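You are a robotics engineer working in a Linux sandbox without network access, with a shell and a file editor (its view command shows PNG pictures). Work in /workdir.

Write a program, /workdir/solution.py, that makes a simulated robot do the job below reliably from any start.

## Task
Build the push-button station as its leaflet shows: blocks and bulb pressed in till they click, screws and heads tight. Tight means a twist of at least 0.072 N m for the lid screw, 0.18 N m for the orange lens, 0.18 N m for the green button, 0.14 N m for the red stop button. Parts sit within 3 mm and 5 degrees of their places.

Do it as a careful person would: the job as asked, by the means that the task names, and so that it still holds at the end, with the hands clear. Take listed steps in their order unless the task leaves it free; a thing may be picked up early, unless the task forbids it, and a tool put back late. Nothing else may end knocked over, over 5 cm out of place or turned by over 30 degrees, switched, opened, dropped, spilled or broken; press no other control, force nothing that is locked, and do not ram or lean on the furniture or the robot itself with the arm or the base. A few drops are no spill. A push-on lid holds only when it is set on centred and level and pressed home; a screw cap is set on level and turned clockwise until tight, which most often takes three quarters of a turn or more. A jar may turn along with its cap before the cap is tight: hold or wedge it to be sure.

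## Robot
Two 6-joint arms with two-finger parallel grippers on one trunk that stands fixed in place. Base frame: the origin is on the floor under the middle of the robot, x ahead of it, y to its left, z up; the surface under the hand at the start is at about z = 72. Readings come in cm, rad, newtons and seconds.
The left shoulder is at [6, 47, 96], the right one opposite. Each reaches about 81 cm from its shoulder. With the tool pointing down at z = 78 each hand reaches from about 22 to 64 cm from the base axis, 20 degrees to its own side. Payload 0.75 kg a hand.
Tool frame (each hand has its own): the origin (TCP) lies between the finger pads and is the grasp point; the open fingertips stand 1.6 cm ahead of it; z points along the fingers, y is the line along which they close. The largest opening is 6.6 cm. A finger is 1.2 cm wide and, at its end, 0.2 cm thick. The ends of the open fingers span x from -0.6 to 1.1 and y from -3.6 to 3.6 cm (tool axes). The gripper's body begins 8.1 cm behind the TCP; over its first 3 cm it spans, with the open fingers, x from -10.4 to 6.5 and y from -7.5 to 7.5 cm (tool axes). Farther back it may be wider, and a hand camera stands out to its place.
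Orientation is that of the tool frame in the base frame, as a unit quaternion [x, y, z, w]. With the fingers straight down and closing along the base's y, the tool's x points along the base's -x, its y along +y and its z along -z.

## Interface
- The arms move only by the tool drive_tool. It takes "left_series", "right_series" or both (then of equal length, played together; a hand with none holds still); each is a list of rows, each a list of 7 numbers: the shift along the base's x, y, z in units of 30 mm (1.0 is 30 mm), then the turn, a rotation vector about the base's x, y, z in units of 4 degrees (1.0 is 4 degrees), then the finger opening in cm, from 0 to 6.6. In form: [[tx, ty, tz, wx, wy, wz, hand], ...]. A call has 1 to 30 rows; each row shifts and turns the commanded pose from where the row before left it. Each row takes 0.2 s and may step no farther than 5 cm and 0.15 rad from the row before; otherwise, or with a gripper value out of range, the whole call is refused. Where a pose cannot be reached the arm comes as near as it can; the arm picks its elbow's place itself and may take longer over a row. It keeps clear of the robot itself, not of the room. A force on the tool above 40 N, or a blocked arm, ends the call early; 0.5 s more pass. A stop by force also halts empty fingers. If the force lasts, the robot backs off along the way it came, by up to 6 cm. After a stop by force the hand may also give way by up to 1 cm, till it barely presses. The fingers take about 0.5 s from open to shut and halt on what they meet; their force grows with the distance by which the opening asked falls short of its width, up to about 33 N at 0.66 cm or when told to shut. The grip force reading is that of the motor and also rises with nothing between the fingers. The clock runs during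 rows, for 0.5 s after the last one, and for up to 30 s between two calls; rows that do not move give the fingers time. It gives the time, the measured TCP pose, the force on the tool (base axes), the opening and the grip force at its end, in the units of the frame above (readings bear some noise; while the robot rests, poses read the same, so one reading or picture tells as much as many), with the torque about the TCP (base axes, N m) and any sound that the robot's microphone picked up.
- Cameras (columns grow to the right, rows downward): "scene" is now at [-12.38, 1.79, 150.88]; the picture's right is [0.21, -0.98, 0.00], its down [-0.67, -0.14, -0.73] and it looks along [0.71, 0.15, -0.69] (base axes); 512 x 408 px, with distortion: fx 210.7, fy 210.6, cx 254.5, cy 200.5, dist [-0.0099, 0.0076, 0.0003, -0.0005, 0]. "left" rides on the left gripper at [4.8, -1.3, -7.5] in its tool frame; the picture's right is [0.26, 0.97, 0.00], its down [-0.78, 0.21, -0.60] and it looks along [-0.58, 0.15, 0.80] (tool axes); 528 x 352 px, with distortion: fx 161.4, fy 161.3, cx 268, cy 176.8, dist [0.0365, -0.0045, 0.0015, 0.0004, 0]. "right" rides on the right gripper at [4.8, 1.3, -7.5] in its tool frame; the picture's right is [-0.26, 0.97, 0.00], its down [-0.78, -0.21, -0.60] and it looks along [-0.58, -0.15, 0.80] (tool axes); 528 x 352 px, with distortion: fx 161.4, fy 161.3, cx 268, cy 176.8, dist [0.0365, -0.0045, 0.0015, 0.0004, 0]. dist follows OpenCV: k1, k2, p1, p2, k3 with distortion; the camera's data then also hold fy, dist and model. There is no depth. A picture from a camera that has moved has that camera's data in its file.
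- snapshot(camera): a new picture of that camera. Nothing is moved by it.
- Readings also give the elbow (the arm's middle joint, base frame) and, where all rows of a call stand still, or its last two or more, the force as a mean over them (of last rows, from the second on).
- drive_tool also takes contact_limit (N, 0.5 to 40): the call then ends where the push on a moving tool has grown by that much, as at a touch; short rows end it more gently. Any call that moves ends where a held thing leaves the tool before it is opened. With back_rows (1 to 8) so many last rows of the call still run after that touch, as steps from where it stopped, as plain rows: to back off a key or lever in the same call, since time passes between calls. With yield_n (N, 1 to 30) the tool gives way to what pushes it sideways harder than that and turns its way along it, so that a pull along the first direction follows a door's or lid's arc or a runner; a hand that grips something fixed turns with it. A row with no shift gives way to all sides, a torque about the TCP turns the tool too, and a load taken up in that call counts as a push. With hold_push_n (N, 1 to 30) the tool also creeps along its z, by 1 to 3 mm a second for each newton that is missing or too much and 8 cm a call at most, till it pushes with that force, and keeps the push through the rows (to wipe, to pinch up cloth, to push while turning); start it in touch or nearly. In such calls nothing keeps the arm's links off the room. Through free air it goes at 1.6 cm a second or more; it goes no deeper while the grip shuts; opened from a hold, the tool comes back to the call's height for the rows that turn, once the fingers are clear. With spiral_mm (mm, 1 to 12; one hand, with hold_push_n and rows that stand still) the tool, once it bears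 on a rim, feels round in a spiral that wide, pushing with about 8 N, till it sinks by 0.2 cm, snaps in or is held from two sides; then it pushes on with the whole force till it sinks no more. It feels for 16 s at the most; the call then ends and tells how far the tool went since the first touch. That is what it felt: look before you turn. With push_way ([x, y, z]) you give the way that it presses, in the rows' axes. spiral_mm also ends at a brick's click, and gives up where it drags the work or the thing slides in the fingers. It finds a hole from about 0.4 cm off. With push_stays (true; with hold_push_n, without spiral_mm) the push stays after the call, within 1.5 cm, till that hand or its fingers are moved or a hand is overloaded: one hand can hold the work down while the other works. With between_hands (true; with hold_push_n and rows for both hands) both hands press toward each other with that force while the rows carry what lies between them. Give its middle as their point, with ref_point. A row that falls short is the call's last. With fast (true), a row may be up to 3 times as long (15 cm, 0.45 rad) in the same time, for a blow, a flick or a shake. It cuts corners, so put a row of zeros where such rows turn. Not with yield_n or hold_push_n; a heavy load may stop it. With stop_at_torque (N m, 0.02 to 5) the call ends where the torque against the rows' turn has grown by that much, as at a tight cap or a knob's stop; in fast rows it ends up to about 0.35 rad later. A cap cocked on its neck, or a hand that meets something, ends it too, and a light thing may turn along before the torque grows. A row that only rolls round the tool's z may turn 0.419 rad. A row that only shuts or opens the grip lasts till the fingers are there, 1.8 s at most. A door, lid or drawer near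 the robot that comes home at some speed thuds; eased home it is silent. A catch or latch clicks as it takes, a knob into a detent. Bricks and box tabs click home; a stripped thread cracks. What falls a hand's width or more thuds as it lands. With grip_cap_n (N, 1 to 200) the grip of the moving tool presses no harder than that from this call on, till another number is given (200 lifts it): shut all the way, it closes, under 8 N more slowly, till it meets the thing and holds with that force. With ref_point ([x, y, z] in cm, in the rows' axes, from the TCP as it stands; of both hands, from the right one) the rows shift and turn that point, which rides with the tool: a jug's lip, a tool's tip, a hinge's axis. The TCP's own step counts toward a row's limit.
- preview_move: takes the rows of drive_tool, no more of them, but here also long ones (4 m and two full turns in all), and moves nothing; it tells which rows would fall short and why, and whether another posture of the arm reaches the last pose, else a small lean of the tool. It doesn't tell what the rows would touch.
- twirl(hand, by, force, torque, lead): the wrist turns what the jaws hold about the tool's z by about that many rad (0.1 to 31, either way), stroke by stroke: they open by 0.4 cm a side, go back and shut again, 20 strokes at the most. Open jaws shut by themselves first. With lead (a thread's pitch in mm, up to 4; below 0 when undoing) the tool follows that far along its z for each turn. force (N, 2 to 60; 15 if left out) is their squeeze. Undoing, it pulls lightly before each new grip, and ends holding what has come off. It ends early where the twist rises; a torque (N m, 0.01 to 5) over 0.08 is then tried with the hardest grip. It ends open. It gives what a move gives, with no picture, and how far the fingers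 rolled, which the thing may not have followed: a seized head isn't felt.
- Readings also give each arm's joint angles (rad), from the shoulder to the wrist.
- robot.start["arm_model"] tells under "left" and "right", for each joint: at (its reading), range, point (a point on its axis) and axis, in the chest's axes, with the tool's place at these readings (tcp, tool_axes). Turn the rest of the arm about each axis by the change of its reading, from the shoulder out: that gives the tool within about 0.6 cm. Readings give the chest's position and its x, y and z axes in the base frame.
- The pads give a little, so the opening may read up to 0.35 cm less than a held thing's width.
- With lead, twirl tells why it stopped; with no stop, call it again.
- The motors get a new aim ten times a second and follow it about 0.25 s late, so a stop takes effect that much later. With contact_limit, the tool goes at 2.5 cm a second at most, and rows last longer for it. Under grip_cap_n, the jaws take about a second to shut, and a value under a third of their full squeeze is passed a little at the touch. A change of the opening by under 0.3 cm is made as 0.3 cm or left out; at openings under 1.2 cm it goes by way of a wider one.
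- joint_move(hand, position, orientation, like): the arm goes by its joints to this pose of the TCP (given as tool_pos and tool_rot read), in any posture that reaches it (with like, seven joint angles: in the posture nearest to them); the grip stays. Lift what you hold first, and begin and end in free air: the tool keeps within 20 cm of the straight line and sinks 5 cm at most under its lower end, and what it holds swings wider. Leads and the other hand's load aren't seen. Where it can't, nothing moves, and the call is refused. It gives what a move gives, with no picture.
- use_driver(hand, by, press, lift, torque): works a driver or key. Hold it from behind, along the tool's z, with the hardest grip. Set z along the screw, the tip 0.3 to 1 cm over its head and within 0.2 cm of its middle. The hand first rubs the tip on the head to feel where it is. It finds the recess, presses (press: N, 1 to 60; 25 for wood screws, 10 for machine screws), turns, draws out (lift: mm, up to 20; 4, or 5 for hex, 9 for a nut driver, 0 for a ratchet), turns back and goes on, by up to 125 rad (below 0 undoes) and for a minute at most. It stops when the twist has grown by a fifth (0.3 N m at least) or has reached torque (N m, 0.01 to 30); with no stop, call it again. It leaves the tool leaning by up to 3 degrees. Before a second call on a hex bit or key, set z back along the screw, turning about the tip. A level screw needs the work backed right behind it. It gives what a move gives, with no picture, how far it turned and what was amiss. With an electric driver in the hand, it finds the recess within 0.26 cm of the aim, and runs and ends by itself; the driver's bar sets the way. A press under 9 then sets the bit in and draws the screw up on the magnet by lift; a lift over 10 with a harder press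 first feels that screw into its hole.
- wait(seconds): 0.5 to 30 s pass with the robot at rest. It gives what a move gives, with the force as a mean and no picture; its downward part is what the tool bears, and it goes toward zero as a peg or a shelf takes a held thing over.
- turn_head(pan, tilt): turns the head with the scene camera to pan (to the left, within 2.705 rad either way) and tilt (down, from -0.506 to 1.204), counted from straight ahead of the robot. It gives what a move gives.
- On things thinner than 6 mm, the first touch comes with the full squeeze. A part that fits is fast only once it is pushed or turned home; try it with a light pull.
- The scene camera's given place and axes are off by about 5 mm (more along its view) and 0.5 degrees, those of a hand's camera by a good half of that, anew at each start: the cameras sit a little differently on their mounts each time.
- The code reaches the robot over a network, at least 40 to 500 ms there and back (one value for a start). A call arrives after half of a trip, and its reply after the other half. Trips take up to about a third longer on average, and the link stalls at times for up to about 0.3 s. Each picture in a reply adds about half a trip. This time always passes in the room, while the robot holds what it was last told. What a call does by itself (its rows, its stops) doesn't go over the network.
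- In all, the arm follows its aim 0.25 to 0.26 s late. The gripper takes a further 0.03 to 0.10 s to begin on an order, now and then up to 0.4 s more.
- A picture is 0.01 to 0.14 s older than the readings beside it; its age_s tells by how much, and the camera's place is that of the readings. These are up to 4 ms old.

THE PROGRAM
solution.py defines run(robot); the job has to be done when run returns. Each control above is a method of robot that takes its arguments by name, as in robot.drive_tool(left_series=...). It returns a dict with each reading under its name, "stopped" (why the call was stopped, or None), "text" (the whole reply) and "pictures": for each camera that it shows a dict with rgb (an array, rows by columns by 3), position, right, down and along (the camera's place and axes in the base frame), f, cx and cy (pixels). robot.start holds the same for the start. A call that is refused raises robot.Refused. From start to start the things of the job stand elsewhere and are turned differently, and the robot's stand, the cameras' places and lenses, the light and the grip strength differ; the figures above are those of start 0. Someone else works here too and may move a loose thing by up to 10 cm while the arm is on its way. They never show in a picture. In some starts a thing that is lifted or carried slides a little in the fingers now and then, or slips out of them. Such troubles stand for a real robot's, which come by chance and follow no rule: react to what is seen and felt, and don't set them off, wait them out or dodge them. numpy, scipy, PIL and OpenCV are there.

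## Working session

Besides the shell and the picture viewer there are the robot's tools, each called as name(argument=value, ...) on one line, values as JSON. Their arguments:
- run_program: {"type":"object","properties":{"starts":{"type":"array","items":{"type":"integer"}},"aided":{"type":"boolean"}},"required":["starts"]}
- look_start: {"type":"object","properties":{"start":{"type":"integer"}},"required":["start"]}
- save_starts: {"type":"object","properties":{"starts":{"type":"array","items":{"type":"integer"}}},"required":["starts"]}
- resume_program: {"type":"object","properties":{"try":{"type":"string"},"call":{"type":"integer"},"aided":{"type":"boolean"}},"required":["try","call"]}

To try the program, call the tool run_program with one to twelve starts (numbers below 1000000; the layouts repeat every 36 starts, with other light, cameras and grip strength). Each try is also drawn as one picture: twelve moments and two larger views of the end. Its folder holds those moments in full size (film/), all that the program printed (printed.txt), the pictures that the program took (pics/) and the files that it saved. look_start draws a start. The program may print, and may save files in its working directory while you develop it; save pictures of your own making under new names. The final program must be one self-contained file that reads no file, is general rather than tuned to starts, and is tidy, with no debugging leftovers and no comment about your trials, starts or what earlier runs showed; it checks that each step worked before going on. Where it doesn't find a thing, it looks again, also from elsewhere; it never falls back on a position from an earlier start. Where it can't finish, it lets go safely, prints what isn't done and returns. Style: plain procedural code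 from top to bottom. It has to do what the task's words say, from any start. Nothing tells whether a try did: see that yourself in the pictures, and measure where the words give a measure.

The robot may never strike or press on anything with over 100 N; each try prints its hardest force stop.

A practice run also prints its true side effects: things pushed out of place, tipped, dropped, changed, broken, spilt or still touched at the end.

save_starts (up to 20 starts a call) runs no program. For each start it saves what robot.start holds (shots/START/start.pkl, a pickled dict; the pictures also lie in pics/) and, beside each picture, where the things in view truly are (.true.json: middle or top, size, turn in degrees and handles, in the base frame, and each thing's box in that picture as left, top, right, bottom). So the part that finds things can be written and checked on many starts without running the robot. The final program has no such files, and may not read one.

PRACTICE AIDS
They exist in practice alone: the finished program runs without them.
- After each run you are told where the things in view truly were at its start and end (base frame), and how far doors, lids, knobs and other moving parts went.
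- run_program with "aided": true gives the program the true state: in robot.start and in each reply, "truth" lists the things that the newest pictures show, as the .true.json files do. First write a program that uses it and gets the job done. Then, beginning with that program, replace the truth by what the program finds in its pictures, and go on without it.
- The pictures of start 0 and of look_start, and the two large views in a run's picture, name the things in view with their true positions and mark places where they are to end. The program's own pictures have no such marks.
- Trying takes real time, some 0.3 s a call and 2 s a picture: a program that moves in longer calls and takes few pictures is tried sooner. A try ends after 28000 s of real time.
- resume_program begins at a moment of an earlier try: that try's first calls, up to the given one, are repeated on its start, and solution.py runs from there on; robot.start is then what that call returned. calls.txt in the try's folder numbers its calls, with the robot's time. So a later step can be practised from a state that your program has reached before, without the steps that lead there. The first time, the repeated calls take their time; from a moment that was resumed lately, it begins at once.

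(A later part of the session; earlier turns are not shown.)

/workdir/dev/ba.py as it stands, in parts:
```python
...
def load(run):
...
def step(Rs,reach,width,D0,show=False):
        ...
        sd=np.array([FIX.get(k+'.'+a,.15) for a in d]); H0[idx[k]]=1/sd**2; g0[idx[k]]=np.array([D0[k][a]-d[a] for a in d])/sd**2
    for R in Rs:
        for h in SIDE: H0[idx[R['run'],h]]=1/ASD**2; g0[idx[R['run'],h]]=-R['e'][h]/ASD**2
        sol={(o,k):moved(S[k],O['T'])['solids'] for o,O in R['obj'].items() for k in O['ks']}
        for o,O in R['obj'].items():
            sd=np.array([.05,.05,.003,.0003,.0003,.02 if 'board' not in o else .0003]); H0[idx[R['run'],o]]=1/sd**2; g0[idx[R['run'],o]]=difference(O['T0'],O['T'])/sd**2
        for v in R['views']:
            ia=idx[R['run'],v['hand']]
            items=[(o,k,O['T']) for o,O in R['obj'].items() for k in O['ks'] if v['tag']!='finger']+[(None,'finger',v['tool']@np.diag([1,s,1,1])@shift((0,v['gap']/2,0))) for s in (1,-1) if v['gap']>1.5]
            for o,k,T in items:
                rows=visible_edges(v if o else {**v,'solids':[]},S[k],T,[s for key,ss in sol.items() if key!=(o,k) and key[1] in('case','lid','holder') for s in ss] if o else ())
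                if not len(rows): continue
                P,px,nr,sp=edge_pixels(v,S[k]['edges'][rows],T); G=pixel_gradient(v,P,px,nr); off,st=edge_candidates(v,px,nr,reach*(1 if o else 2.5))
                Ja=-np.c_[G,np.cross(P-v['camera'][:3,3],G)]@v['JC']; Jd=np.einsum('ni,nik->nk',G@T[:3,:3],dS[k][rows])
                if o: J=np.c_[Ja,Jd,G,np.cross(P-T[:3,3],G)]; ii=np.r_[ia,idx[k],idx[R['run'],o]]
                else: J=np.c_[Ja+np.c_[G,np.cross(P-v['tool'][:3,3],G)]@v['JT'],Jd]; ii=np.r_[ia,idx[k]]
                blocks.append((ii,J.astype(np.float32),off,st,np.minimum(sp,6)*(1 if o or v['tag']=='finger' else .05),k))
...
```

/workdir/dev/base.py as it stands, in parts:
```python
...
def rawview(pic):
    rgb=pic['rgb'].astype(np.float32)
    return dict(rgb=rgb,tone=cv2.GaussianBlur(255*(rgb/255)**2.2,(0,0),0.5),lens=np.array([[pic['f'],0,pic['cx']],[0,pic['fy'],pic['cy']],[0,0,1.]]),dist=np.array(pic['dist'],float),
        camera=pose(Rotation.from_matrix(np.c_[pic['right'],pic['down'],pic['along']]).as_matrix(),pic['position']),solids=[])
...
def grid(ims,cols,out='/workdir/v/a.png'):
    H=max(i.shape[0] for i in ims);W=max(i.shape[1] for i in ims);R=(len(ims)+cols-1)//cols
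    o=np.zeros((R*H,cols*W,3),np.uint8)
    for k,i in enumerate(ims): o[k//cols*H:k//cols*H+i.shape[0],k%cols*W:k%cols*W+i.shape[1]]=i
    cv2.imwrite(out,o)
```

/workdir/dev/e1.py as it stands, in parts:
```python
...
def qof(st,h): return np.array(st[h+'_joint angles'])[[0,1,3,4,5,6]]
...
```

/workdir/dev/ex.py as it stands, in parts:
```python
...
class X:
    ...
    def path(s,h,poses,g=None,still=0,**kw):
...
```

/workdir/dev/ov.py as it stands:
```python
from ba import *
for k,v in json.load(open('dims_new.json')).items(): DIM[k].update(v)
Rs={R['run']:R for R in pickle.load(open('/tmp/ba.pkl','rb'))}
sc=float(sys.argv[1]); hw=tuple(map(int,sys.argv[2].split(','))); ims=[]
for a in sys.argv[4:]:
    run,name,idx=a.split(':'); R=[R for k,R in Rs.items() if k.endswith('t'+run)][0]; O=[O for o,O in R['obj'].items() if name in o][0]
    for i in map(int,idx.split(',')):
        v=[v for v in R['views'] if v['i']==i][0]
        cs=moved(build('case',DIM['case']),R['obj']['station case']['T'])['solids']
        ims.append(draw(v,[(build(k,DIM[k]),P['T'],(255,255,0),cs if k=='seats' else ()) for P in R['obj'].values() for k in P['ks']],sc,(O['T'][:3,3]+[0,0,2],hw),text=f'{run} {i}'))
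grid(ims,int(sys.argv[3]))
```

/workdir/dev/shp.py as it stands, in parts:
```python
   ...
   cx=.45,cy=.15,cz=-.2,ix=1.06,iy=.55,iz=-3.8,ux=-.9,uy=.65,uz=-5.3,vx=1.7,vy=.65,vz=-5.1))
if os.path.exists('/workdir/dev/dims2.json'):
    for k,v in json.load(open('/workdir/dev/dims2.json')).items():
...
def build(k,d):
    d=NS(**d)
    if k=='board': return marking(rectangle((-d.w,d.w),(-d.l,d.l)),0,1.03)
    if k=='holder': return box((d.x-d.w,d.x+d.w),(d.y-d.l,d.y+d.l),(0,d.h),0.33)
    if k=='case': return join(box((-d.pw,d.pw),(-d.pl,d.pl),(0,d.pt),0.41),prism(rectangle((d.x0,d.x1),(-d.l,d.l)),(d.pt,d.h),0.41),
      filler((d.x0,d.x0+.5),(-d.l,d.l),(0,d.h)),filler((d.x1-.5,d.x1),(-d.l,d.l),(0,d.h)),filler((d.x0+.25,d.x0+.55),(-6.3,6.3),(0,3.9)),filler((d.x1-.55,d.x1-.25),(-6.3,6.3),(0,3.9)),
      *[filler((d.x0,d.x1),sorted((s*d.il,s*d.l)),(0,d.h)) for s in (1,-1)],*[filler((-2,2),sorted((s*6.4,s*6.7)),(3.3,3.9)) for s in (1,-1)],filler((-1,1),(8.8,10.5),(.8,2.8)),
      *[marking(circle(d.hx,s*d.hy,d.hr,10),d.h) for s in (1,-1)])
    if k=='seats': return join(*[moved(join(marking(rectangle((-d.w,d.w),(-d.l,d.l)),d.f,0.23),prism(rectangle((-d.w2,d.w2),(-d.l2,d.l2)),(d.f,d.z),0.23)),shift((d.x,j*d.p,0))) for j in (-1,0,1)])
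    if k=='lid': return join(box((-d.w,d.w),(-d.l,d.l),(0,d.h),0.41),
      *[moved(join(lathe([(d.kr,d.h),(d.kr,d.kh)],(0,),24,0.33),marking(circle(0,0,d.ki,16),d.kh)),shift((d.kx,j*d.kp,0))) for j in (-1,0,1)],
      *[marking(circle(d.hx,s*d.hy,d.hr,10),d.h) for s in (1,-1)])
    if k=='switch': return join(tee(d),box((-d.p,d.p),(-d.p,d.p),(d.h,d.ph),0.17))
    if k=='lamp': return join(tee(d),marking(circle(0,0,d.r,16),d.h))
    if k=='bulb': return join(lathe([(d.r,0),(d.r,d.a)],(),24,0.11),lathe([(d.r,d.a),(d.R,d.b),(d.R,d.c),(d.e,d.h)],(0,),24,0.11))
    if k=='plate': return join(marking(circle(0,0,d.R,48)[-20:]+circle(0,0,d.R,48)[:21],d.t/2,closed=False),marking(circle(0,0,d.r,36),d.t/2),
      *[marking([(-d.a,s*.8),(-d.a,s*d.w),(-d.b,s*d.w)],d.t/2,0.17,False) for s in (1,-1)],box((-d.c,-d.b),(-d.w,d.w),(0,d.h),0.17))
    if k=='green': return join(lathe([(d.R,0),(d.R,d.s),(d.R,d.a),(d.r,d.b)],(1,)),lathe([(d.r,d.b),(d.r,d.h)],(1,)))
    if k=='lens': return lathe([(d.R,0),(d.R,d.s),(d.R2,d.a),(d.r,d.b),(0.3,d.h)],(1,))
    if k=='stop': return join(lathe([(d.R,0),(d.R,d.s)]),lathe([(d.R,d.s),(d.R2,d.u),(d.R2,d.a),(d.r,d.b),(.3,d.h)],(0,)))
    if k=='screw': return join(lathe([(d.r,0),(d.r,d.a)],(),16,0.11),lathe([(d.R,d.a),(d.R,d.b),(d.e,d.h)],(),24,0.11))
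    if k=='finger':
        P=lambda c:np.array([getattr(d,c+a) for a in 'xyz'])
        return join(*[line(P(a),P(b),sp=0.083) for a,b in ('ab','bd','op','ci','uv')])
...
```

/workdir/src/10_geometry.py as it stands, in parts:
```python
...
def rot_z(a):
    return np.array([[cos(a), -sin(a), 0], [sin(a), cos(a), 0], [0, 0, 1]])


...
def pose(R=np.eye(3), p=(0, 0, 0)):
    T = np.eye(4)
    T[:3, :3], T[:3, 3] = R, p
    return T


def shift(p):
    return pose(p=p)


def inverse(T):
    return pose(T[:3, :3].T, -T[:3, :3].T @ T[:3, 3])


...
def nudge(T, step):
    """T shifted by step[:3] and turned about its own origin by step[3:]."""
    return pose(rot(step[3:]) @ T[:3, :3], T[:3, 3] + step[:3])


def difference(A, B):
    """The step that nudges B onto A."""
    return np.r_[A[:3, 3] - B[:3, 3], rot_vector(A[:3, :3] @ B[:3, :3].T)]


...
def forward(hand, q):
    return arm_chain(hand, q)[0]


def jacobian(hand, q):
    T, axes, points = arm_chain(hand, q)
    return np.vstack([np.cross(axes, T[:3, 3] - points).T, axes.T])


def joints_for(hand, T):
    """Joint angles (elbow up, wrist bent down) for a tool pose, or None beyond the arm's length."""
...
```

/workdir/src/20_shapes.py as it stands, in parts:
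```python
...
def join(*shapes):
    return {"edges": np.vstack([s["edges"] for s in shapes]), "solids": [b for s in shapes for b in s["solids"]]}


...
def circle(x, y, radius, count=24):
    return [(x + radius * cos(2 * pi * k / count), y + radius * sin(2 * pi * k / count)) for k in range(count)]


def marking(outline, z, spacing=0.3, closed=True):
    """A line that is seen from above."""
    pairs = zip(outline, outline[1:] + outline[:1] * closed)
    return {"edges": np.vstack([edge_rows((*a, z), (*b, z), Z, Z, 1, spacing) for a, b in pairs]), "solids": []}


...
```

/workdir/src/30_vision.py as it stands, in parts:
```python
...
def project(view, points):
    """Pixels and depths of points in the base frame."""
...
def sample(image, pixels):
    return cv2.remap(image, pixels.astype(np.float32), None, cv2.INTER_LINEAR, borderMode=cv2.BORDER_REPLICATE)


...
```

```bash
cd /workdir && cat > solution.py <<'E'
import sys; sys.path.insert(0,'/workdir/dev')
from base import *
def run(robot):
    h='left'; S={}; log=[]; rng=np.random.default_rng(0)
    def meas(r):
        q=np.array(r[h+'_joint angles'])[[0,1,3,4,5,6]]; T=pose(Rotation.from_quat(r[h+'_tool_rot']).as_matrix(),r[h+'_tool_pos']); W=1/np.r_[[.012]*3,[.0007]*3]
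        return q+np.linalg.lstsq(np.vstack([jacobian(h,q)*W[:,None],np.eye(6)/.0005]),np.r_[difference(T,forward(h,q))*W,np.zeros(6)],rcond=None)[0]
    def play(qs,tag):
        rows=[]
        for q in qs:
            d=difference(forward(h,q),forward(h,S['aim'])); rows.append([*(d[:3]/3),*(np.degrees(d[3:])/4),6.6]); S['aim']=q
        r=robot.drive_tool(left_series=rows); q=meas(r); log.append((tag,S['aim'],q,r['clock'])); return q
    robot.joint_move(hand='right',position=[30,-35,100],orientation=[0,1,0,0])
    T=pose(rot_z(-.8)@np.diag([-1.,1,-1]),[42,8,84]); q0=joints_for(h,T)
    r=robot.joint_move(hand=h,position=list(T[:3,3]),orientation=list(Rotation.from_matrix(T[:3,:3]).as_quat())); S['aim']=q0; log.append(('jm',q0,meas(r),r['clock']))
    print(r['text'][:200])
    play([q0],'still')
    d=np.array([4.5,15,12,6,7,9])/1000
    for s in (1,-1):
        play([q0-s*4*d,q0-s*4*d,q0-s*3*d,q0-s*2*d,q0-s*d,q0],'pre')
        for k in range(14): play([S['aim']+s*0.001],'stair')
    for k in range(8):
        s=(-1)**k; q=q0+rng.normal(0,.004,6)
        play([q-s*5*d,q-s*5*d,q-s*4*d,q-s*3*d,q-s*2*d,q-s*d,q],'appr')
    for A,n,m in((3,12,1),(2,12,2),(4,28,1),(1.6,14,2)):
        for k in range(6):
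            q=q0+rng.normal(0,.02,6); play([q],'-')
            play([q+d*A*(1-i/n)*(-1)**i for i in range(n) for _ in range(m)]+[q],f'dither{A},{n},{m}')
    for k in range(3):
        T1=nudge(T,np.r_[rng.normal(0,2,2),0,0,0,0]); play([joints_for(h,shift((0,0,2))@T1)]*2,'-')
        for z in np.arange(1,-4,-.4): play([joints_for(h,shift((0,0,z))@T1)],'down')
    pickle.dump(log,open('log.pkl','wb'))
E
```

```text
(no output)
```

run_program(starts=[7,13])

```text
start 7: the program crashed; ended at 5 s after 4 calls; force stops 0; side effects: none; picture: runs/008_start7/film.png
truly, at the start (base frame, cm): station lid middle [33.0, 7.3, 74.8], turned 83.0 degrees; white legend plate middle [53.8, 38.9, 73.3], turned 160.0 degrees; black legend plate middle [42.6, 29.0, 73.3], turned -90.0 degrees; red legend plate middle [42.6, 35.5, 73.3], turned -90.0 degrees; white lamp block middle [43.3, 22.5, 74.5], turned -90.0 degrees; green switch block middle [55.7, 1.6, 73.8], turned 165.0 degrees; red switch block middle [58.0, 11.3, 73.8], turned 0.0 degrees; pilot bulb middle [31.0, 31.1, 73.5], turned -8.0 degrees; lid screw middle [42.3, -11.8, 74.9], turned -90.0 degrees; lid screw middle [42.3, -16.2, 74.9], turned -90.0 degrees; orange lens middle [38.7, -33.4, 73.8], turned -96.0 degrees; green button middle [30.1, -29.6, 73.8], turned 162.0 degrees; red stop button middle [26.5, -17.6, 74.3], turned -2.0 degrees; station case middle [45.3, 5.0, 74.8], turned -90.0 degrees; button kit board middle [41.3, 5.0, 73.6], turned -90.0 degrees; red screwdriver middle [50.3, -19.5, 74.4], turned 90.0 degrees
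truly, at the end (base frame, cm): station lid middle [33.0, 7.3, 74.8], turned 83.0 degrees; white legend plate middle [53.8, 38.9, 73.3], turned 160.0 degrees; black legend plate middle [42.6, 29.0, 73.3], turned -90.0 degrees; red legend plate middle [42.6, 35.5, 73.3], turned -90.0 degrees; white lamp block middle [43.3, 22.5, 74.5], turned -90.0 degrees; green switch block middle [55.7, 1.6, 73.8], turned 165.0 degrees; red switch block middle [58.0, 11.3, 73.8], turned 0.0 degrees; pilot bulb middle [31.0, 31.1, 73.5], turned -8.0 degrees; lid screw middle [42.3, -11.8, 74.9], turned -90.0 degrees; lid screw middle [42.3, -16.2, 74.9], turned -90.0 degrees; orange lens middle [38.7, -33.4, 73.8], turned -96.0 degrees; green button middle [30.1, -29.6, 73.8], turned 162.0 degrees; red stop button middle [26.5, -17.6, 74.3], turned -2.0 degrees; station case middle [45.3, 5.0, 74.8], turned -90.0 degrees; button kit board middle [41.3, 5.0, 73.6], turned -90.0 degrees; red screwdriver middle [50.3, -19.5, 74.4], turned 90.0 degrees
clock: 3.5
left_tool_pos: [41.53, 8.65, 83.03]
left_tool_rot: [0.384, 0.923, 0.006, -0.014]
left_wrist_force: [-2.1, 2.0, -0.2]
left_moment: [0.02, 0.04, 0.03]
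left_finger_gap: 6.59
left_gripper_force
Traceback (most recent call last):
  File "solution.py", line 20, in run
    play([q0-s*4*d,q0-s*4*d,q0-s*3*d,q0-s*2*d,q0-s*d,q0],'pre')
    ~~~~^^^^^^^^^^^^^^^^^^^^^^^^^^^^^^^^^^^^^^^^^^^^^^^^^^^^^^^
  File "solution.py", line 12, in play
    r=robot.drive_tool(left_series=rows); q=meas(r); log.append((tag,S['aim'],q,r['clock'])); return q
Refused: row 1 steps farther than a row can; nothing moved

start 13: the program crashed; ended at 5 s after 4 calls; force stops 0; side effects: none; picture: runs/008_start13/film.png
truly, at the start (base frame, cm): station lid middle [36.2, 5.2, 74.8], turned -55.0 degrees; white legend plate middle [45.3, 44.5, 72.9], turned 53.0 degrees; black legend plate middle [47.6, 29.0, 73.3], turned -90.0 degrees; red legend plate middle [56.5, 46.8, 72.4], turned -62.0 degrees; white lamp block middle [48.3, 22.5, 74.5], turned -90.0 degrees; green switch block middle [64.2, 28.1, 73.4], turned 0.0 degrees; red switch block middle [64.9, 15.3, 73.3], turned -23.0 degrees; pilot bulb middle [36.5, 19.9, 73.5], turned -45.0 degrees; lid screw middle [47.3, -11.8, 74.9], turned -90.0 degrees; orange lens middle [33.1, -21.1, 74.2], turned -82.0 degrees; green button middle [37.6, -10.3, 73.8], turned -33.0 degrees; red stop button middle [33.9, -30.8, 74.3], turned -67.0 degrees; station case middle [50.3, 5.0, 74.8], turned -90.0 degrees; button kit board middle [46.3, 5.0, 73.6], turned -90.0 degrees; red screwdriver middle [55.3, -19.5, 74.4], turned 90.0 degrees
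truly, at the end (base frame, cm): station lid middle [36.2, 5.2, 74.8], turned -55.0 degrees; white legend plate middle [45.3, 44.5, 72.9], turned 53.0 degrees; black legend plate middle [47.6, 29.0, 73.3], turned -90.0 degrees; red legend plate middle [56.5, 46.8, 72.4], turned -62.0 degrees; white lamp block middle [48.3, 22.5, 74.5], turned -90.0 degrees; green switch block middle [64.2, 28.1, 73.4], turned 0.0 degrees; red switch block middle [64.9, 15.3, 73.3], turned -23.0 degrees; pilot bulb middle [36.5, 19.9, 73.5], turned -45.0 degrees; lid screw middle [47.3, -11.8, 74.9], turned -90.0 degrees; orange lens middle [33.1, -21.1, 74.2], turned -82.0 degrees; green button middle [37.6, -10.3, 73.8], turned -33.0 degrees; red stop button middle [33.9, -30.8, 74.3], turned -67.0 degrees; button kit board middle [46.3, 5.0, 73.6], turned -90.0 degrees; station case middle [50.3, 5.0, 74.8], turned -90.0 degrees; red screwdriver middle [55.3, -19.5, 74.4], turned 90.0 degrees; button station leaflet middle [80.6, 11.2, 85.3], turned -91.0 degrees
clock: 3.5
left_tool_pos: [41.53, 8.56, 83.11]
left_tool_rot: [0.386, 0.923, 0.005, -0.014]
left_wrist_force: [-3.4, 3.2, 1.1]
left_moment: [0.02, 0.01, 0.02]
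left_finger_gap: 6.6
left_gripper_force: 
Traceback (most recent call last):
  File "solution.py", line 20, in run
    play([q0-s*4*d,q0-s*4*d,q0-s*3*d,q0-s*2*d,q0-s*d,q0],'pre')
    ~~~~^^^^^^^^^^^^^^^^^^^^^^^^^^^^^^^^^^^^^^^^^^^^^^^^^^^^^^^
  File "solution.py", line 12, in play
    r=robot.drive_tool(left_series=rows); q=meas(r); log.append((tag,S['aim'],q,r['clock'])); return q
Refused: row 1 steps farther than a row can; nothing moved
```

```bash
cd /workdir && python - <<'E'
s=open('solution.py').read()
s=s.replace("rows.append([*(d[:3]/3),*(np.degrees(d[3:])/4),6.6])","n=int(np.linalg.norm(d[:3])/4.9+np.linalg.norm(d[3:])/.3)+1; n=max(n,int(np.linalg.norm(d[3:])/.145)+1); d=d/n; rows+=[[*(d[:3]/3),*(np.degrees(d[3:])/4),6.6]]*n")
s=s.replace("d=np.array([4.5,15,12,6,7,9])/1000","d=np.array([4.5,15,-12,6,7,9])/1000").replace("(4,28,1)","(2.5,26,1)")
open('solution.py','w').write(s)
E
```

```text
(no output)
```

run_program(starts=[7], aided=true)

```text
start 7: the program ran to its end; ended at 249 s after 131 calls; force stops 0; side effects: none; picture: runs/009_start7/film.png
truly, at the start (base frame, cm): station lid middle [33.0, 7.3, 74.8], turned 83.0 degrees; white legend plate middle [53.8, 38.9, 73.3], turned 160.0 degrees; black legend plate middle [42.6, 29.0, 73.3], turned -90.0 degrees; red legend plate middle [42.6, 35.5, 73.3], turned -90.0 degrees; white lamp block middle [43.3, 22.5, 74.5], turned -90.0 degrees; green switch block middle [55.7, 1.6, 73.8], turned 165.0 degrees; red switch block middle [58.0, 11.3, 73.8], turned 0.0 degrees; pilot bulb middle [31.0, 31.1, 73.5], turned -8.0 degrees; lid screw middle [42.3, -11.8, 74.9], turned -90.0 degrees; lid screw middle [42.3, -16.2, 74.9], turned -90.0 degrees; orange lens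 middle [38.7, -33.4, 73.8], turned -96.0 degrees; green button middle [30.1, -29.6, 73.8], turned 162.0 degrees; red stop button middle [26.5, -17.6, 74.3], turned -2.0 degrees; station case middle [45.3, 5.0, 74.8], turned -90.0 degrees; button kit board middle [41.3, 5.0, 73.6], turned -90.0 degrees; red screwdriver middle [50.3, -19.5, 74.4], turned 90.0 degrees
truly, at the end (base frame, cm): station lid middle [33.0, 7.3, 74.8], turned 83.0 degrees; white legend plate middle [53.8, 38.9, 73.3], turned 160.0 degrees; black legend plate middle [42.6, 29.0, 73.3], turned -90.0 degrees; red legend plate middle [42.6, 35.5, 73.3], turned -90.0 degrees; white lamp block middle [43.3, 22.5, 74.5], turned -90.0 degrees; green switch block middle [55.7, 1.6, 73.8], turned 165.0 degrees; red switch block middle [58.0, 11.3, 73.8], turned 0.0 degrees; pilot bulb middle [31.0, 31.1, 73.5], turned -8.0 degrees; lid screw middle [42.3, -11.8, 74.9], turned -90.0 degrees; lid screw middle [42.3, -16.2, 74.9], turned -90.0 degrees; orange lens middle [38.7, -33.4, 73.8], turned -96.0 degrees; green button middle [30.1, -29.6, 73.8], turned 162.0 degrees; red stop button middle [26.5, -17.6, 74.3], turned -2.0 degrees; button kit board middle [41.3, 5.0, 73.6], turned -90.0 degrees; station case middle [45.3, 5.0, 74.8], turned -90.0 degrees; red screwdriver middle [50.3, -19.5, 74.4], turned 90.0 degrees
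clock: 3.5
left_tool_pos: [41.53, 8.64, 83.0]
left_tool_rot: [0.384, 0.923, 0.006, -0.014]
left_wrist_force: [-2.1, 2.0, -0.2]
left_moment: [0.02, 0.04, 0.03]
left_finger_gap: 6.59
left_gripper_force:
```

```bash
cd /workdir && cat > dev/a3.py <<'E'
from base import *
L=pickle.load(open(sorted(glob.glob('/workdir/runs/*/log.pkl'))[-1],'rb')); np.set_printoptions(precision=1)
tags=[]
for t,*_ in L:
    if t not in tags and t!='-': tags.append(t)
for t in tags:
    E=np.array([(a-q)*1000 for u,a,q,c in L if u==t]); print(t)
    for j in range(6): print('  ',' '.join(f'{e:3.0f}' for e in E[:,j]),end='\n' if len(E)>8 else ' |')
    print()
E
python dev/a3.py
```

```text
jm
     2 |    -7 |   -22 |    -2 |    -1 |    -8 |
still
     2 |    -8 |   -22 |    -2 |     1 |    -8 |
pre
     3  -4 |    -4 -35 |   -26  -5 |     3  -1 |     8   1 |     8  -8 |
stair
     5   5   5   4   5   5   5   5   5   5   4   6   6   6  -5  -4  -5  -4  -5  -6  -6  -6  -7  -6  -5  -3  -4  -5
   -10  -9 -12 -11 -11 -11 -10 -12 -11 -10 -11 -10  -9  -9 -36 -37 -32 -34 -31 -31 -32 -34 -35 -35 -34 -35 -32 -33
   -16 -16 -13 -12 -10 -11 -10  -9  -8  -7  -8  -8  -8  -8  -6  -7 -10 -11 -13 -15 -16 -17 -18 -18 -20 -20 -22 -22
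     1   2   1   2   2   2   3  -0  -0   1   0  -1   1   1  -2  -3  -4  -5  -2  -3  -4  -1  -2  -3  -4  -5  -1  -2
    -2   1  -3  -1   2   2   6  -3  -2   3  -1  -2   2   6  -4  -7   6   4  11   9   5   3   3   3   5   1   7   5
     5   4   5   6   7   8   9   6   4   5   5   5   7   8  -7  -7  -8  -9  -4  -4  -4  -3  -4  -5  -4  -3  -4  -5

appr
     5  -5   4  -6   3  -6   5  -5 |    -5 -36  -3 -36  -5 -36  -3 -33 |   -27  -4 -30  -2 -29  -4 -32 -10 |     0  -3  -0  -1  -0  -1  -0  -3 |     9   1  10  -4   8  -0  11   5 |    10  -8   7  -8   5  -8   8  -7 |
dither3,12,1
    -2  -1  -2  -3  -3  -2 |   -17 -22 -20 -18 -18 -18 |   -19 -13 -15 -16 -18 -19 |    -1   0   2   1  -1  -1 |     7   3   2   4   3   5 |     1   0   1  -3  -1  -2 |
dither2,12,2
    -3  -2  -3  -2  -2  -2 |   -21 -21 -22 -20 -20 -21 |   -20 -14 -18 -15 -15 -15 |    -0   1   0   2  -0  -2 |     5   6   3   1   8  -0 |    -0  -2  -2  -3  -2  -2 |
dither2.5,26,1
    -2  -3  -2  -2  -2  -2 |   -20 -20 -21 -20 -24 -23 |   -18 -17 -15 -16 -15 -11 |     2   2  -1   1   1  -1 |     3   1   8   3   3   5 |    -4  -2  -3   1  -2   1 |
dither1.6,14,2
    -2   0  -1  -1  -1  -1 |   -22 -23 -23 -22 -19 -22 |   -13 -11 -10 -15 -14 -14 |     0  -1  -4  -0   1   0 |     1   4   6   5   1   4 |    -2   0   2  -2  -1   1 |
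down
    -4  -5  -5  -5  -5  -5  -5  -5  -5  -5  -5  -6  -5  -5  -5  -6  -5  -5  -5  -5  -6  -6  -5  -6  -6  -6  -1  -0  -1  -1  -1  -1  -1  -1  -1  -1  -1  -1  -1
    -4  -7  -4  -7  -7  -8  -5  -9  -7  -8 -10  -8  -8 -23 -17 -11  -7  -8  -7  -7  -6  -7  -9  -8  -7  -8 -14  -9  -9 -10  -6  -7  -7  -8  -9  -7  -7  -8  -8
   -13  -8 -14 -10  -7  -4  -9  -6  -9  -7  -3 -10  -9  -4  -2  -5  -7  -5  -4  -4  -7  -5  -5  -5  -5  -4 -14  -9  -5  -1 -10  -8  -6  -4  -7  -7  -7  -5  -7
     2   2   2   2   2   2   2   2   2   2   2   2   2   1   1   2   1   1   1   1   1   0   0   0   0   0  -0   0   0   1   1   1   0   0   0   0   1  -0   0
     5   2   7   4   2   0   4   2   3   3   2   3   5  -0   1   1   3   2   2   1   2   1   3   2   2   2   3   3   2  -0   5   3   2   1   3   2   4   3   3
    -3  -3  -2  -2  -2  -2  -2  -2  -2  -2  -3  -3  -3  -4  -4  -4  -4  -4  -4  -4  -4  -4  -4  -4  -4  -4   6   6   5   5   5   5   4   4   5   4   5   5   5
```

```bash
cd /workdir && cat > dev/a4.py <<'E'
from base import *
L=pickle.load(open(sorted(glob.glob('/workdir/runs/*/log.pkl'))[-1],'rb')); np.set_printoptions(precision=1)
tags=[]
for t,*_ in L:
    if t not in tags and t!='-': tags.append(t)
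Rz=rot_z(.82)
for t in tags[3:]:
    E=np.array([Rz@difference(forward('left',a),forward('left',q))[:3]*10 for u,a,q,c in L if u==t]); print(t)
    for j in range(3): print('  ',' '.join(f'{e:4.1f}' for e in E[:,j]),end='\n' if len(E)>8 else ' |')
    print()
Q=np.array([q*1000 for u,a,q,c in L if u=='stair'])
for j in range(6): print(' '.join(f'{e:4.1f}' for e in np.diff(Q[:,j])))
E
python dev/a4.py
```

```text
stair
    6.7  5.7  6.0  5.1  4.3  4.3  3.0  4.9  4.2  2.8  4.2  4.3  3.2  2.4  7.4  8.3  6.1  6.8  5.8  6.6  7.7  8.8  9.2  9.3  9.0 10.3  9.1  9.6
   -2.6 -3.3 -2.7 -2.6 -3.1 -2.9 -3.2 -2.8 -2.6 -2.9 -2.4 -2.9 -3.1 -3.2  2.9  2.8  3.2  3.1  3.0  3.7  3.8  3.4  4.0  3.6  3.4  2.7  2.4  3.1
    9.9  9.1 10.0  9.1  8.6  8.7  8.1  8.5  7.8  7.1  7.9  7.5  6.9  6.9 20.8 21.5 20.0 21.0 20.4 20.8 21.4 22.7 23.6 23.8 23.7 24.5 23.2 24.2

appr
    7.1  5.8  7.4  6.1  7.8  5.8  7.8  6.5 |   -2.9  3.4 -2.1  3.3 -1.6  3.2 -2.5  3.1 |   10.0 20.0 10.1 19.7 10.8 19.9 10.4 20.0 |
dither3,12,1
    6.9  6.4  6.9  6.7  7.2  7.7 |    0.8  0.8  0.5  1.2  1.4  1.2 |   14.1 15.2 14.8 13.5 14.2 14.5 |
dither2,12,2
    8.0  6.0  7.3  6.8  5.4  7.3 |    1.7  1.0  1.3  0.7  1.1  1.4 |   16.2 14.5 17.2 14.7 14.7 14.8 |
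dither2.5,26,1
    7.5  7.3  6.4  7.1  6.4  5.2 |    0.5  1.2  1.2  0.9  1.0  1.4 |   15.3 15.2 15.3 14.5 17.2 15.4 |
dither1.6,14,2
    6.2  5.9  5.2  6.2  6.2  6.7 |    1.0  0.1  0.9  0.3  0.5  0.3 |   15.2 15.0 14.4 16.7 14.1 15.3 |
down
    3.0  2.5  3.0  3.0  2.5  2.1  2.7  2.7  3.0  2.5  2.1  3.5  3.1  3.9  2.5  2.5  2.5  2.1  1.9  2.0  2.7  2.3  2.5  2.4  2.1  2.3  5.3  3.3  2.5  1.8  2.7  2.6  2.4  2.2  3.0  2.9  2.6  2.2  3.1
    2.0  2.3  2.3  2.5  2.5  2.5  2.4  2.4  2.5  2.4  2.5  2.7  2.6  2.4  2.5  2.5  2.3  2.5  2.6  2.6  3.0  2.9  2.8  2.9  3.0  2.9  0.1  0.0  0.2  0.1  0.3  0.2  0.5  0.4  0.4  0.4  0.3  0.5  0.5
    6.0  6.0  6.1  6.9  5.7  5.6  5.6  6.8  6.2  6.1  6.2  6.8  6.8 12.4  9.1  6.7  5.3  5.2  4.8  4.7  5.1  4.9  5.8  5.3  4.8  5.3 11.1  7.4  6.3  5.8  5.7  5.5  5.3  5.2  6.4  5.4  5.7  5.4  6.0

 0.1  1.8  1.8 -0.1  1.4  0.9  0.3  1.5  0.7  1.9 -0.3  1.0  1.1 -4.3 -1.6 -0.8 -1.3 -0.3 -0.0 -1.0 -0.7 -0.2 -2.2 -1.8 -2.7 -0.3 -0.1
-0.1  4.4 -0.3  0.8  1.1  0.3  2.3  0.2 -0.1  2.1  0.5 -0.1  0.7 12.3 -0.1 -5.8  0.5 -3.6 -0.8 -0.4  0.8 -0.1 -0.7 -2.0  0.0 -4.3  0.6
 0.2 -2.1  0.3 -0.3  1.1 -0.0  0.6 -0.1  0.4  2.1  0.6  0.7  1.4 -17.1 -0.0  2.3 -0.4  1.6  0.2  0.1  0.1  0.4 -1.0  0.3 -0.2  0.5 -0.6
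 0.0  2.0 -0.3  1.2  0.9 -0.0  4.9  0.8  0.1  1.5  1.7 -0.2  0.1 -11.9 -0.1  0.3 -0.3 -3.4 -0.3 -0.2 -4.0 -0.1  0.2  0.1 -0.4 -4.7 -0.0
-2.0  5.0 -1.7 -1.2  0.8 -3.6 10.6 -0.4 -4.2  5.2  2.5 -3.2 -3.4 -4.9  1.9 -14.0  1.0 -8.0  1.4  2.4  1.5 -1.3 -0.6 -3.5  3.6 -7.0  0.1
 1.3  0.4  0.0 -0.2  0.4 -0.6  5.0  2.6  0.2  1.1  0.3 -0.3 -0.5 -0.1 -1.2  0.6 -0.4 -5.8 -1.5 -0.3 -1.7 -0.1 -0.1 -1.9 -2.2 -0.2 -0.0
```

```bash
cd /workdir/dev && python - <<'E'
import json
d=json.load(open('dims_new.json'))
d['finger'].update(dict(ax=.815,bx=-.16,dx=-2.5,dy=.65,dz=-5,ux=-1.6,uy=.7,uz=-5.57,vx=1.7,vy=.7,vz=-5.57,ix=1.04,iy=.58,iz=-4.3)); d['seats']=dict(x=0,p=4.6,w=1.95,l=.95,w2=2.2,l2=1.2,z=1.6,f=1.2); d['screw']=dict(r=.22,a=3.6,R=.45,b=3.9,e=.38,h=4.0)
d['bulb']=dict(r=.44,a=1.05,b=1.2,R=.6,c=2.15,e=.33,h=2.6); d['plate'].update(R=1.5,r=1.15,t=.2,b=1.9,c=2.95,h=.88)
json.dump(d,open('dims2.json','w'))
s=open('shp.py').read()
s=s.replace("join(marking(circle(0,0,d.R,48)[-20:]+circle(0,0,d.R,48)[:21],d.t/2,closed=False),marking(circle(0,0,d.r,36),d.t/2),","join(marking(circle(0,0,d.R,48)[-19:]+circle(0,0,d.R,48)[:20],d.t*.75,closed=False),marking(circle(0,0,d.r,36),d.t*.75),")
open('shp.py','w').write(s)
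s=open('ba.py').read()
s=s.replace("if v['tag']!='finger']+","if v['tag']!='finger' and (k in('board','case','lid','holder') or np.linalg.norm(O['T'][:3,3]-v['camera'][:3,3])<18)]+")
open('ba.py','w').write(s)
E
LN=0.01 GR=0.01 python ba.py 005_start7 007_start13 007_start20 007_start10 007_start3 | cut -c1-330 | head -14; sed -i 's/+\[0,0,2\],hw/+[0,0,1+2*("screw" in name)],hw/' ov.py; python ov.py 4 42,42 5 7:bulb:21,22 7:"red leg":15,16,17 7:screw-12:38,40 7:"red stop":48 7:"green but":50 7:lamp:11
```

```text
board found 0.60 rms 0.34 w=16.382 l=36.856
holder found 0.50 rms 0.37 x=1.025 y=-18.992 w=1.490 l=4.000 h=2.370
case found 0.58 rms 0.37 pw=5.434 pl=11.434 pt=0.625 x0=-2.891 x1=2.912 l=8.790 h=3.437 hx=0.010 hy=7.802 hr=0.282 il=6.700?
seats found 0.64 rms 0.37 x=0.005 p=4.596 w=1.917 l=0.951 w2=2.162 l2=1.186 z=1.526 f=1.522
lid found 0.62 rms 0.34 w=2.892 l=8.798 h=2.861 kx=0.005 kr=1.089 ki=0.756 kh=3.832 kp=4.602 hx=0.002 hy=7.801 hr=0.295
switch found 0.60 rms 0.36 w=1.872 t=0.903 b=2.081? k=0.874? h=3.160? p=0.292? ph=3.782?
lamp found 0.49 rms 0.42 w=1.875 t=0.881 b=2.128 k=0.886 h=3.280 r=0.489
bulb found 0.21 rms 0.43 r=0.401 a=1.013 b=1.129? R=0.574 c=2.191? e=0.278? h=2.594?
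plate found 0.44 rms 0.43 R=1.562 r=1.131 t=0.272 a=1.196 b=1.772 c=2.894 w=1.522 h=0.841
green found 0.42 rms 0.46 R=1.493 s=1.141 a=1.464 r=1.099 b=1.426? h=1.847
stop found 0.48 rms 0.42 R=1.419 s=1.530? R2=1.847 u=1.772 a=2.519 r=1.340? b=2.801? h=2.806?
screw found 0.45 rms 0.39 r=0.242 a=3.759 R=0.368 b=3.893? e=0.372 h=3.964
finger found 0.79 rms 0.20 ax=0.812? ay=-0.005 az=1.603 bx=-0.170 by=-0.011 bz=1.599 dx=-2.520? dy=0.646 dz=-4.986? ox=0.825? oy=0.227? oz=1.587? px=1.828? py=2.365? pz=-3.386? cx=0.214? cy=0.206 cz=-0.224? ix=0.984? iy=0.622 iz=-4.282? ux=-1.643? uy=0.729 uz=-5.591 vx=1.649? vy=0.757 vz=-5.576
start7 l -0.43 -0.32  0.03  0.09 -0.50  0.95  0.41  0.17 -3.19 -1.56  0.99 -0.21  0.25 -0.19 -0.35  0.07  0.08 -0.03 -0.02  0.02 -0.00 -0.00  0.01 -0.02 -0.00
```

View /workdir/v/a.png

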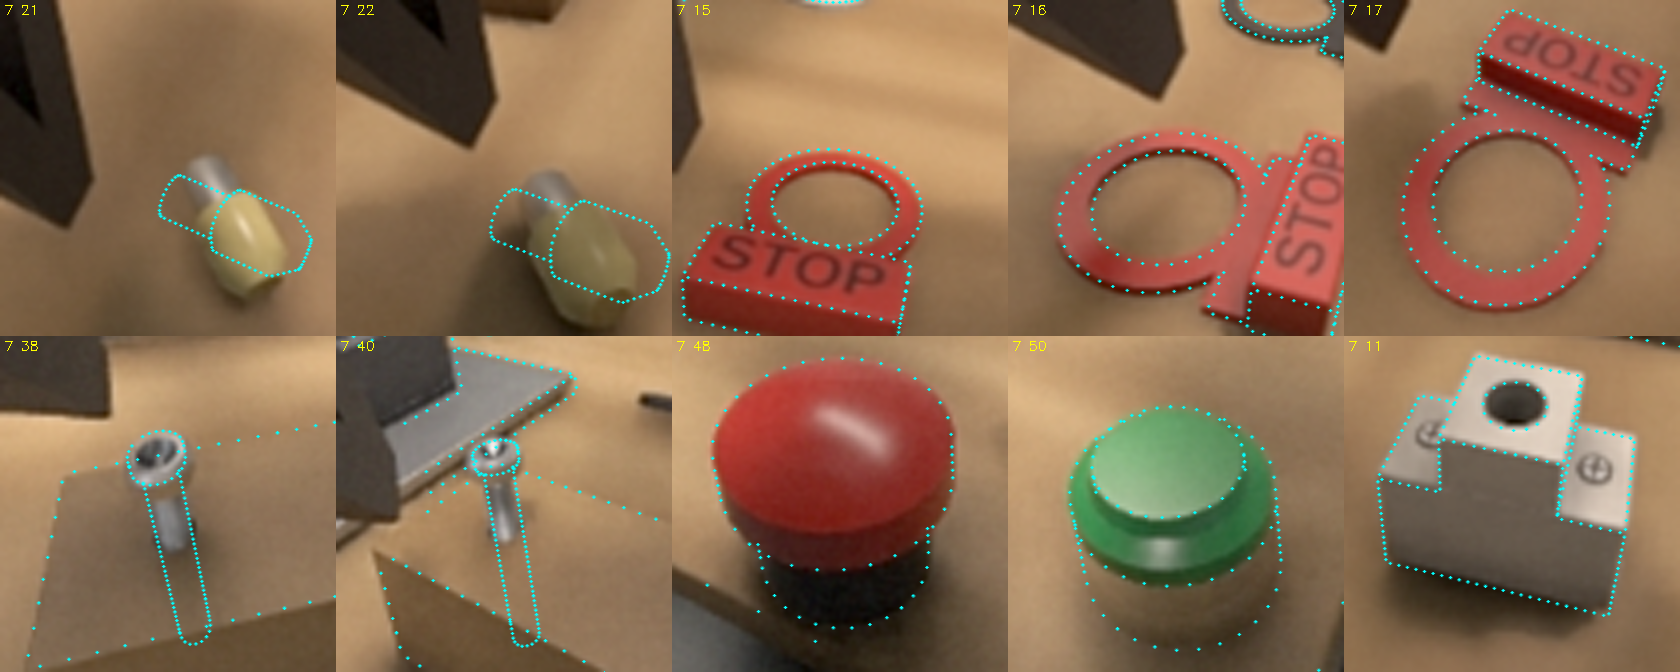

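```bash
cd /workdir/dev && cat > /tmp/t.py <<'E'
import sys; sys.path.insert(0,'/workdir/dev')
from ba import *
Rs=pickle.load(open('/tmp/ba.pkl','rb'))
for R in Rs:
    st=pickle.load(open(f"/workdir/shots/{R['run'].split('start')[1]}/start.pkl",'rb'))
    for h in SIDE:
        T=pose(Rotation.from_quat(st[h+'_tool_rot']).as_matrix(),st[h+'_tool_pos']); M=inverse(T)@rawview(st['pictures'][h])['camera']; d=difference(M,MOUNT[h])
        print(R['run'],h,'given',d[:3],np.degrees(d[3:]),'fit',R['e'][h][11:14],np.degrees(R['e'][h][14:17]), R['e'][h][:3],np.degrees(R['e'][h][3:8]).round(1))
ims=[]
for s in (1,5,14,22,28,33):
    st=pickle.load(open(f"/workdir/shots/{s}/start.pkl",'rb')); v=rawview(st['pictures']['scene'])
    xs,ys=np.meshgrid(np.arange(90,10,-.25),np.arange(65,-65,-.25),indexing='ij')
    ims.append(sample(v['rgb'],project(v,np.stack([xs,ys,73+0*xs],-1))[0])[...,::-1].astype(np.uint8)); print(st['head pan, tilt'])
grid(ims,3)
E
python /tmp/t.py
```

```text
005_start7 left given [ 0.018 -0.01   0.015] [-0.1   -0.028  0.174] fit [-0.207  0.251 -0.189] [-0.35   0.072  0.081] [-0.427 -0.323  0.027] [ 0.1 -0.5  1.   0.4  0.2]
005_start7 right given [-0.005  0.004  0.015] [-0.057 -0.085  0.119] fit [-0.159  0.261  0.206] [-0.066 -0.171  0.271] [0.607 0.338 0.279] [-0.  -0.8  0.6  0.7  0.8]
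007_start13 left given [-0.041 -0.02   0.006] [-0.147  0.135 -0.067] fit [ 0.11   0.177 -0.711] [-0.041 -0.062 -0.163] [0.79  0.105 0.126] [-0.3 -0.2  0.2  0.8 -0.4]
007_start13 right given [ 0.033  0.009 -0.016] [-0.027  0.035  0.021] fit [-0.443  0.146  0.695] [-0.093  0.016  0.157] [ 0.89  -0.236  0.073] [ 0.1  0.  -0.8  0.1  0.2]
007_start20 left given [-0.008  0.025 -0.016] [ 0.035  0.047 -0.048] fit [0.151 0.095 0.066] [-0.082 -0.353 -0.301] [ 0.168  0.149 -0.112] [ 0.1  0.4 -0.3 -0.4 -0.3]
007_start20 right given [ 0.015  0.008 -0.007] [ 0.112  0.064 -0.051] fit [ 0.054  0.116 -0.159] [-0.182  0.079  0.075] [ 0.393 -0.039 -0.009] [ 0.2 -0.4  0.1  0.6  0.1]
007_start10 left given [0.024 0.024 0.013] [-0.035 -0.013 -0.089] fit [-0.252  0.009 -0.095] [-0.06  -0.15   0.052] [0.271 0.261 0.035] [-0.5 -0.6 -0.4  1.2 -0.4]
007_start10 right given [ 0.023 -0.026 -0.004] [-0.162 -0.033 -0.042] fit [ 0.179 -0.137 -0.172] [-0.019 -0.017 -0.331] [-0.48  -0.275  0.087] [-0.  -0.6 -1.   0.5  0.1]
007_start3 left given [0.011 0.01  0.011] [-0.045 -0.009  0.015] fit [-0.045 -0.043  0.279] [-0.02   0.029 -0.148] [0.418 0.087 0.058] [-0.2 -0.  -0.1  0.   0.3]
007_start3 right given [ 0.027 -0.016  0.026] [-0.02  -0.003  0.018] fit [ 0.092  0.392 -0.503] [ 0.071 -0.123  0.039] [-0.614  0.052 -0.005] [-0.1  0.1  0.7  0.  -0.2]
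[-0.005, 0.986]
[-0.019, 0.75]
[0.056, 0.801]
[0.052, 1.068]
[0.253, 0.934]
[0.162, 1.105]
```

View /workdir/v/a.png

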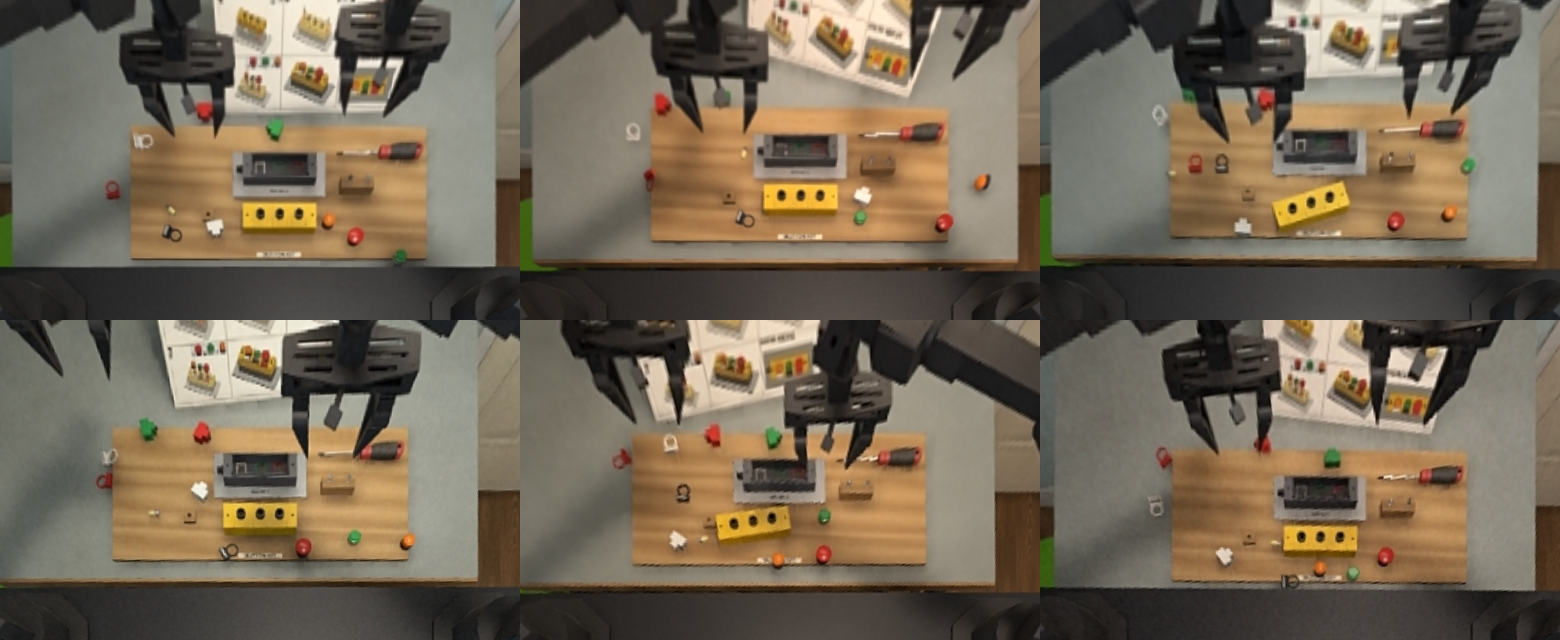

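```bash
cd /workdir/dev && cat > /tmp/t.py <<'E'
import sys; sys.path.insert(0,'/workdir/dev')
from ba import *
for run in ('007_start20','007_start13'):
  L=pickle.load(open(f'/workdir/runs/{run}/log.pkl','rb'))
  for h in SIDE:
    A=[];B=[];C=[]
    for r in L:
        if r['cam']!=h or r['tag']!='cal': continue
        st=r['state']; T=pose(Rotation.from_quat(st[h+'_tool_rot']).as_matrix(),st[h+'_tool_pos']); Tc=rawview(r['pictures'][h])['camera']@inverse(MOUNT[h]); Tq=forward(h,qof(st,h))
        for l,a,b in((A,T,Tc),(B,Tq,Tc),(C,T,Tq)): l.append(difference(inverse(a)@b,np.eye(4))*np.r_[[10]*3,[1000]*3])
    print(h,'pose-cam',np.std(A,0),'joint-cam',np.std(B,0),np.mean(B,0),'pose-joint',np.std(C,0))
for r in L[:7]: print(r['state']['left_tool_pos'],r['state']['left_tool_rot'],r['state']['left_joint angles'],r['pictures']['left']['position'],r['pictures']['left']['along'])
E
python /tmp/t.py
```

```text
left pose-cam [0.156 0.189 0.21  1.223 0.939 1.042] joint-cam [0.355 0.269 0.339 0.758 1.122 0.952] [ 0.067  0.152 -0.067  0.227 -0.91  -1.202] pose-joint [0.34  0.27  0.333 1.216 0.913 1.076]
right pose-cam [0.172 0.179 0.15  1.013 0.809 1.012] joint-cam [0.283 0.309 0.303 0.912 0.924 0.908] [-0.059  0.003  0.003 -0.029 -0.403  0.736] pose-joint [0.352 0.319 0.301 0.765 1.041 1.179]
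left pose-cam [0.176 0.167 0.146 1.413 1.244 0.74 ] joint-cam [0.258 0.311 0.292 1.316 1.452 0.792] [-0.006  0.032 -0.034  0.123 -0.59  -0.644] pose-joint [0.234 0.282 0.308 0.925 1.016 1.02 ]
right pose-cam [0.162 0.182 0.137 1.325 1.399 0.747] joint-cam [0.327 0.346 0.374 1.079 1.402 0.823] [-0.035 -0.095  0.132 -0.229 -0.797  0.993] pose-joint [0.311 0.298 0.416 1.124 1.283 1.099]
[33.0, 22.01, 92.3] [0.545, 0.781, 0.171, -0.253] [0.855, 0.499, 0.0, 1.447, -0.206, 1.785, -0.347] [ 31.88  21.25 101.24] [ 0.136  0.05  -0.99 ]
[33.01, 22.01, 92.3] [0.545, 0.781, 0.172, -0.253] [0.855, 0.499, 0.0, 1.447, -0.206, 1.785, -0.347] [ 31.89  21.26 101.25] [ 0.136  0.05  -0.989]
[33.02, 22.02, 92.3] [0.545, 0.781, 0.172, -0.253] [0.855, 0.499, 0.0, 1.447, -0.208, 1.785, -0.347] [ 31.89  21.26 101.25] [ 0.137  0.05  -0.989]
[33.02, 22.03, 92.31] [0.545, 0.781, 0.172, -0.253] [0.855, 0.499, 0.0, 1.447, -0.208, 1.785, -0.347] [ 31.9   21.26 101.25] [ 0.137  0.051 -0.989]
[33.01, 22.03, 92.31] [0.545, 0.78, 0.173, -0.253] [0.855, 0.499, 0.0, 1.447, -0.208, 1.785, -0.347] [ 31.91  21.29 101.24] [ 0.137  0.051 -0.989]
[33.02, 22.03, 92.31] [0.545, 0.78, 0.173, -0.253] [0.855, 0.499, 0.0, 1.447, -0.208, 1.785, -0.347] [ 31.92  21.29 101.24] [ 0.138  0.051 -0.989]
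[33.02, 22.03, 92.31] [0.545, 0.78, 0.173, -0.253] [0.855, 0.499, 0.0, 1.447, -0.208, 1.785, -0.347] [ 31.92  21.29 101.24] [ 0.138  0.051 -0.989]
```

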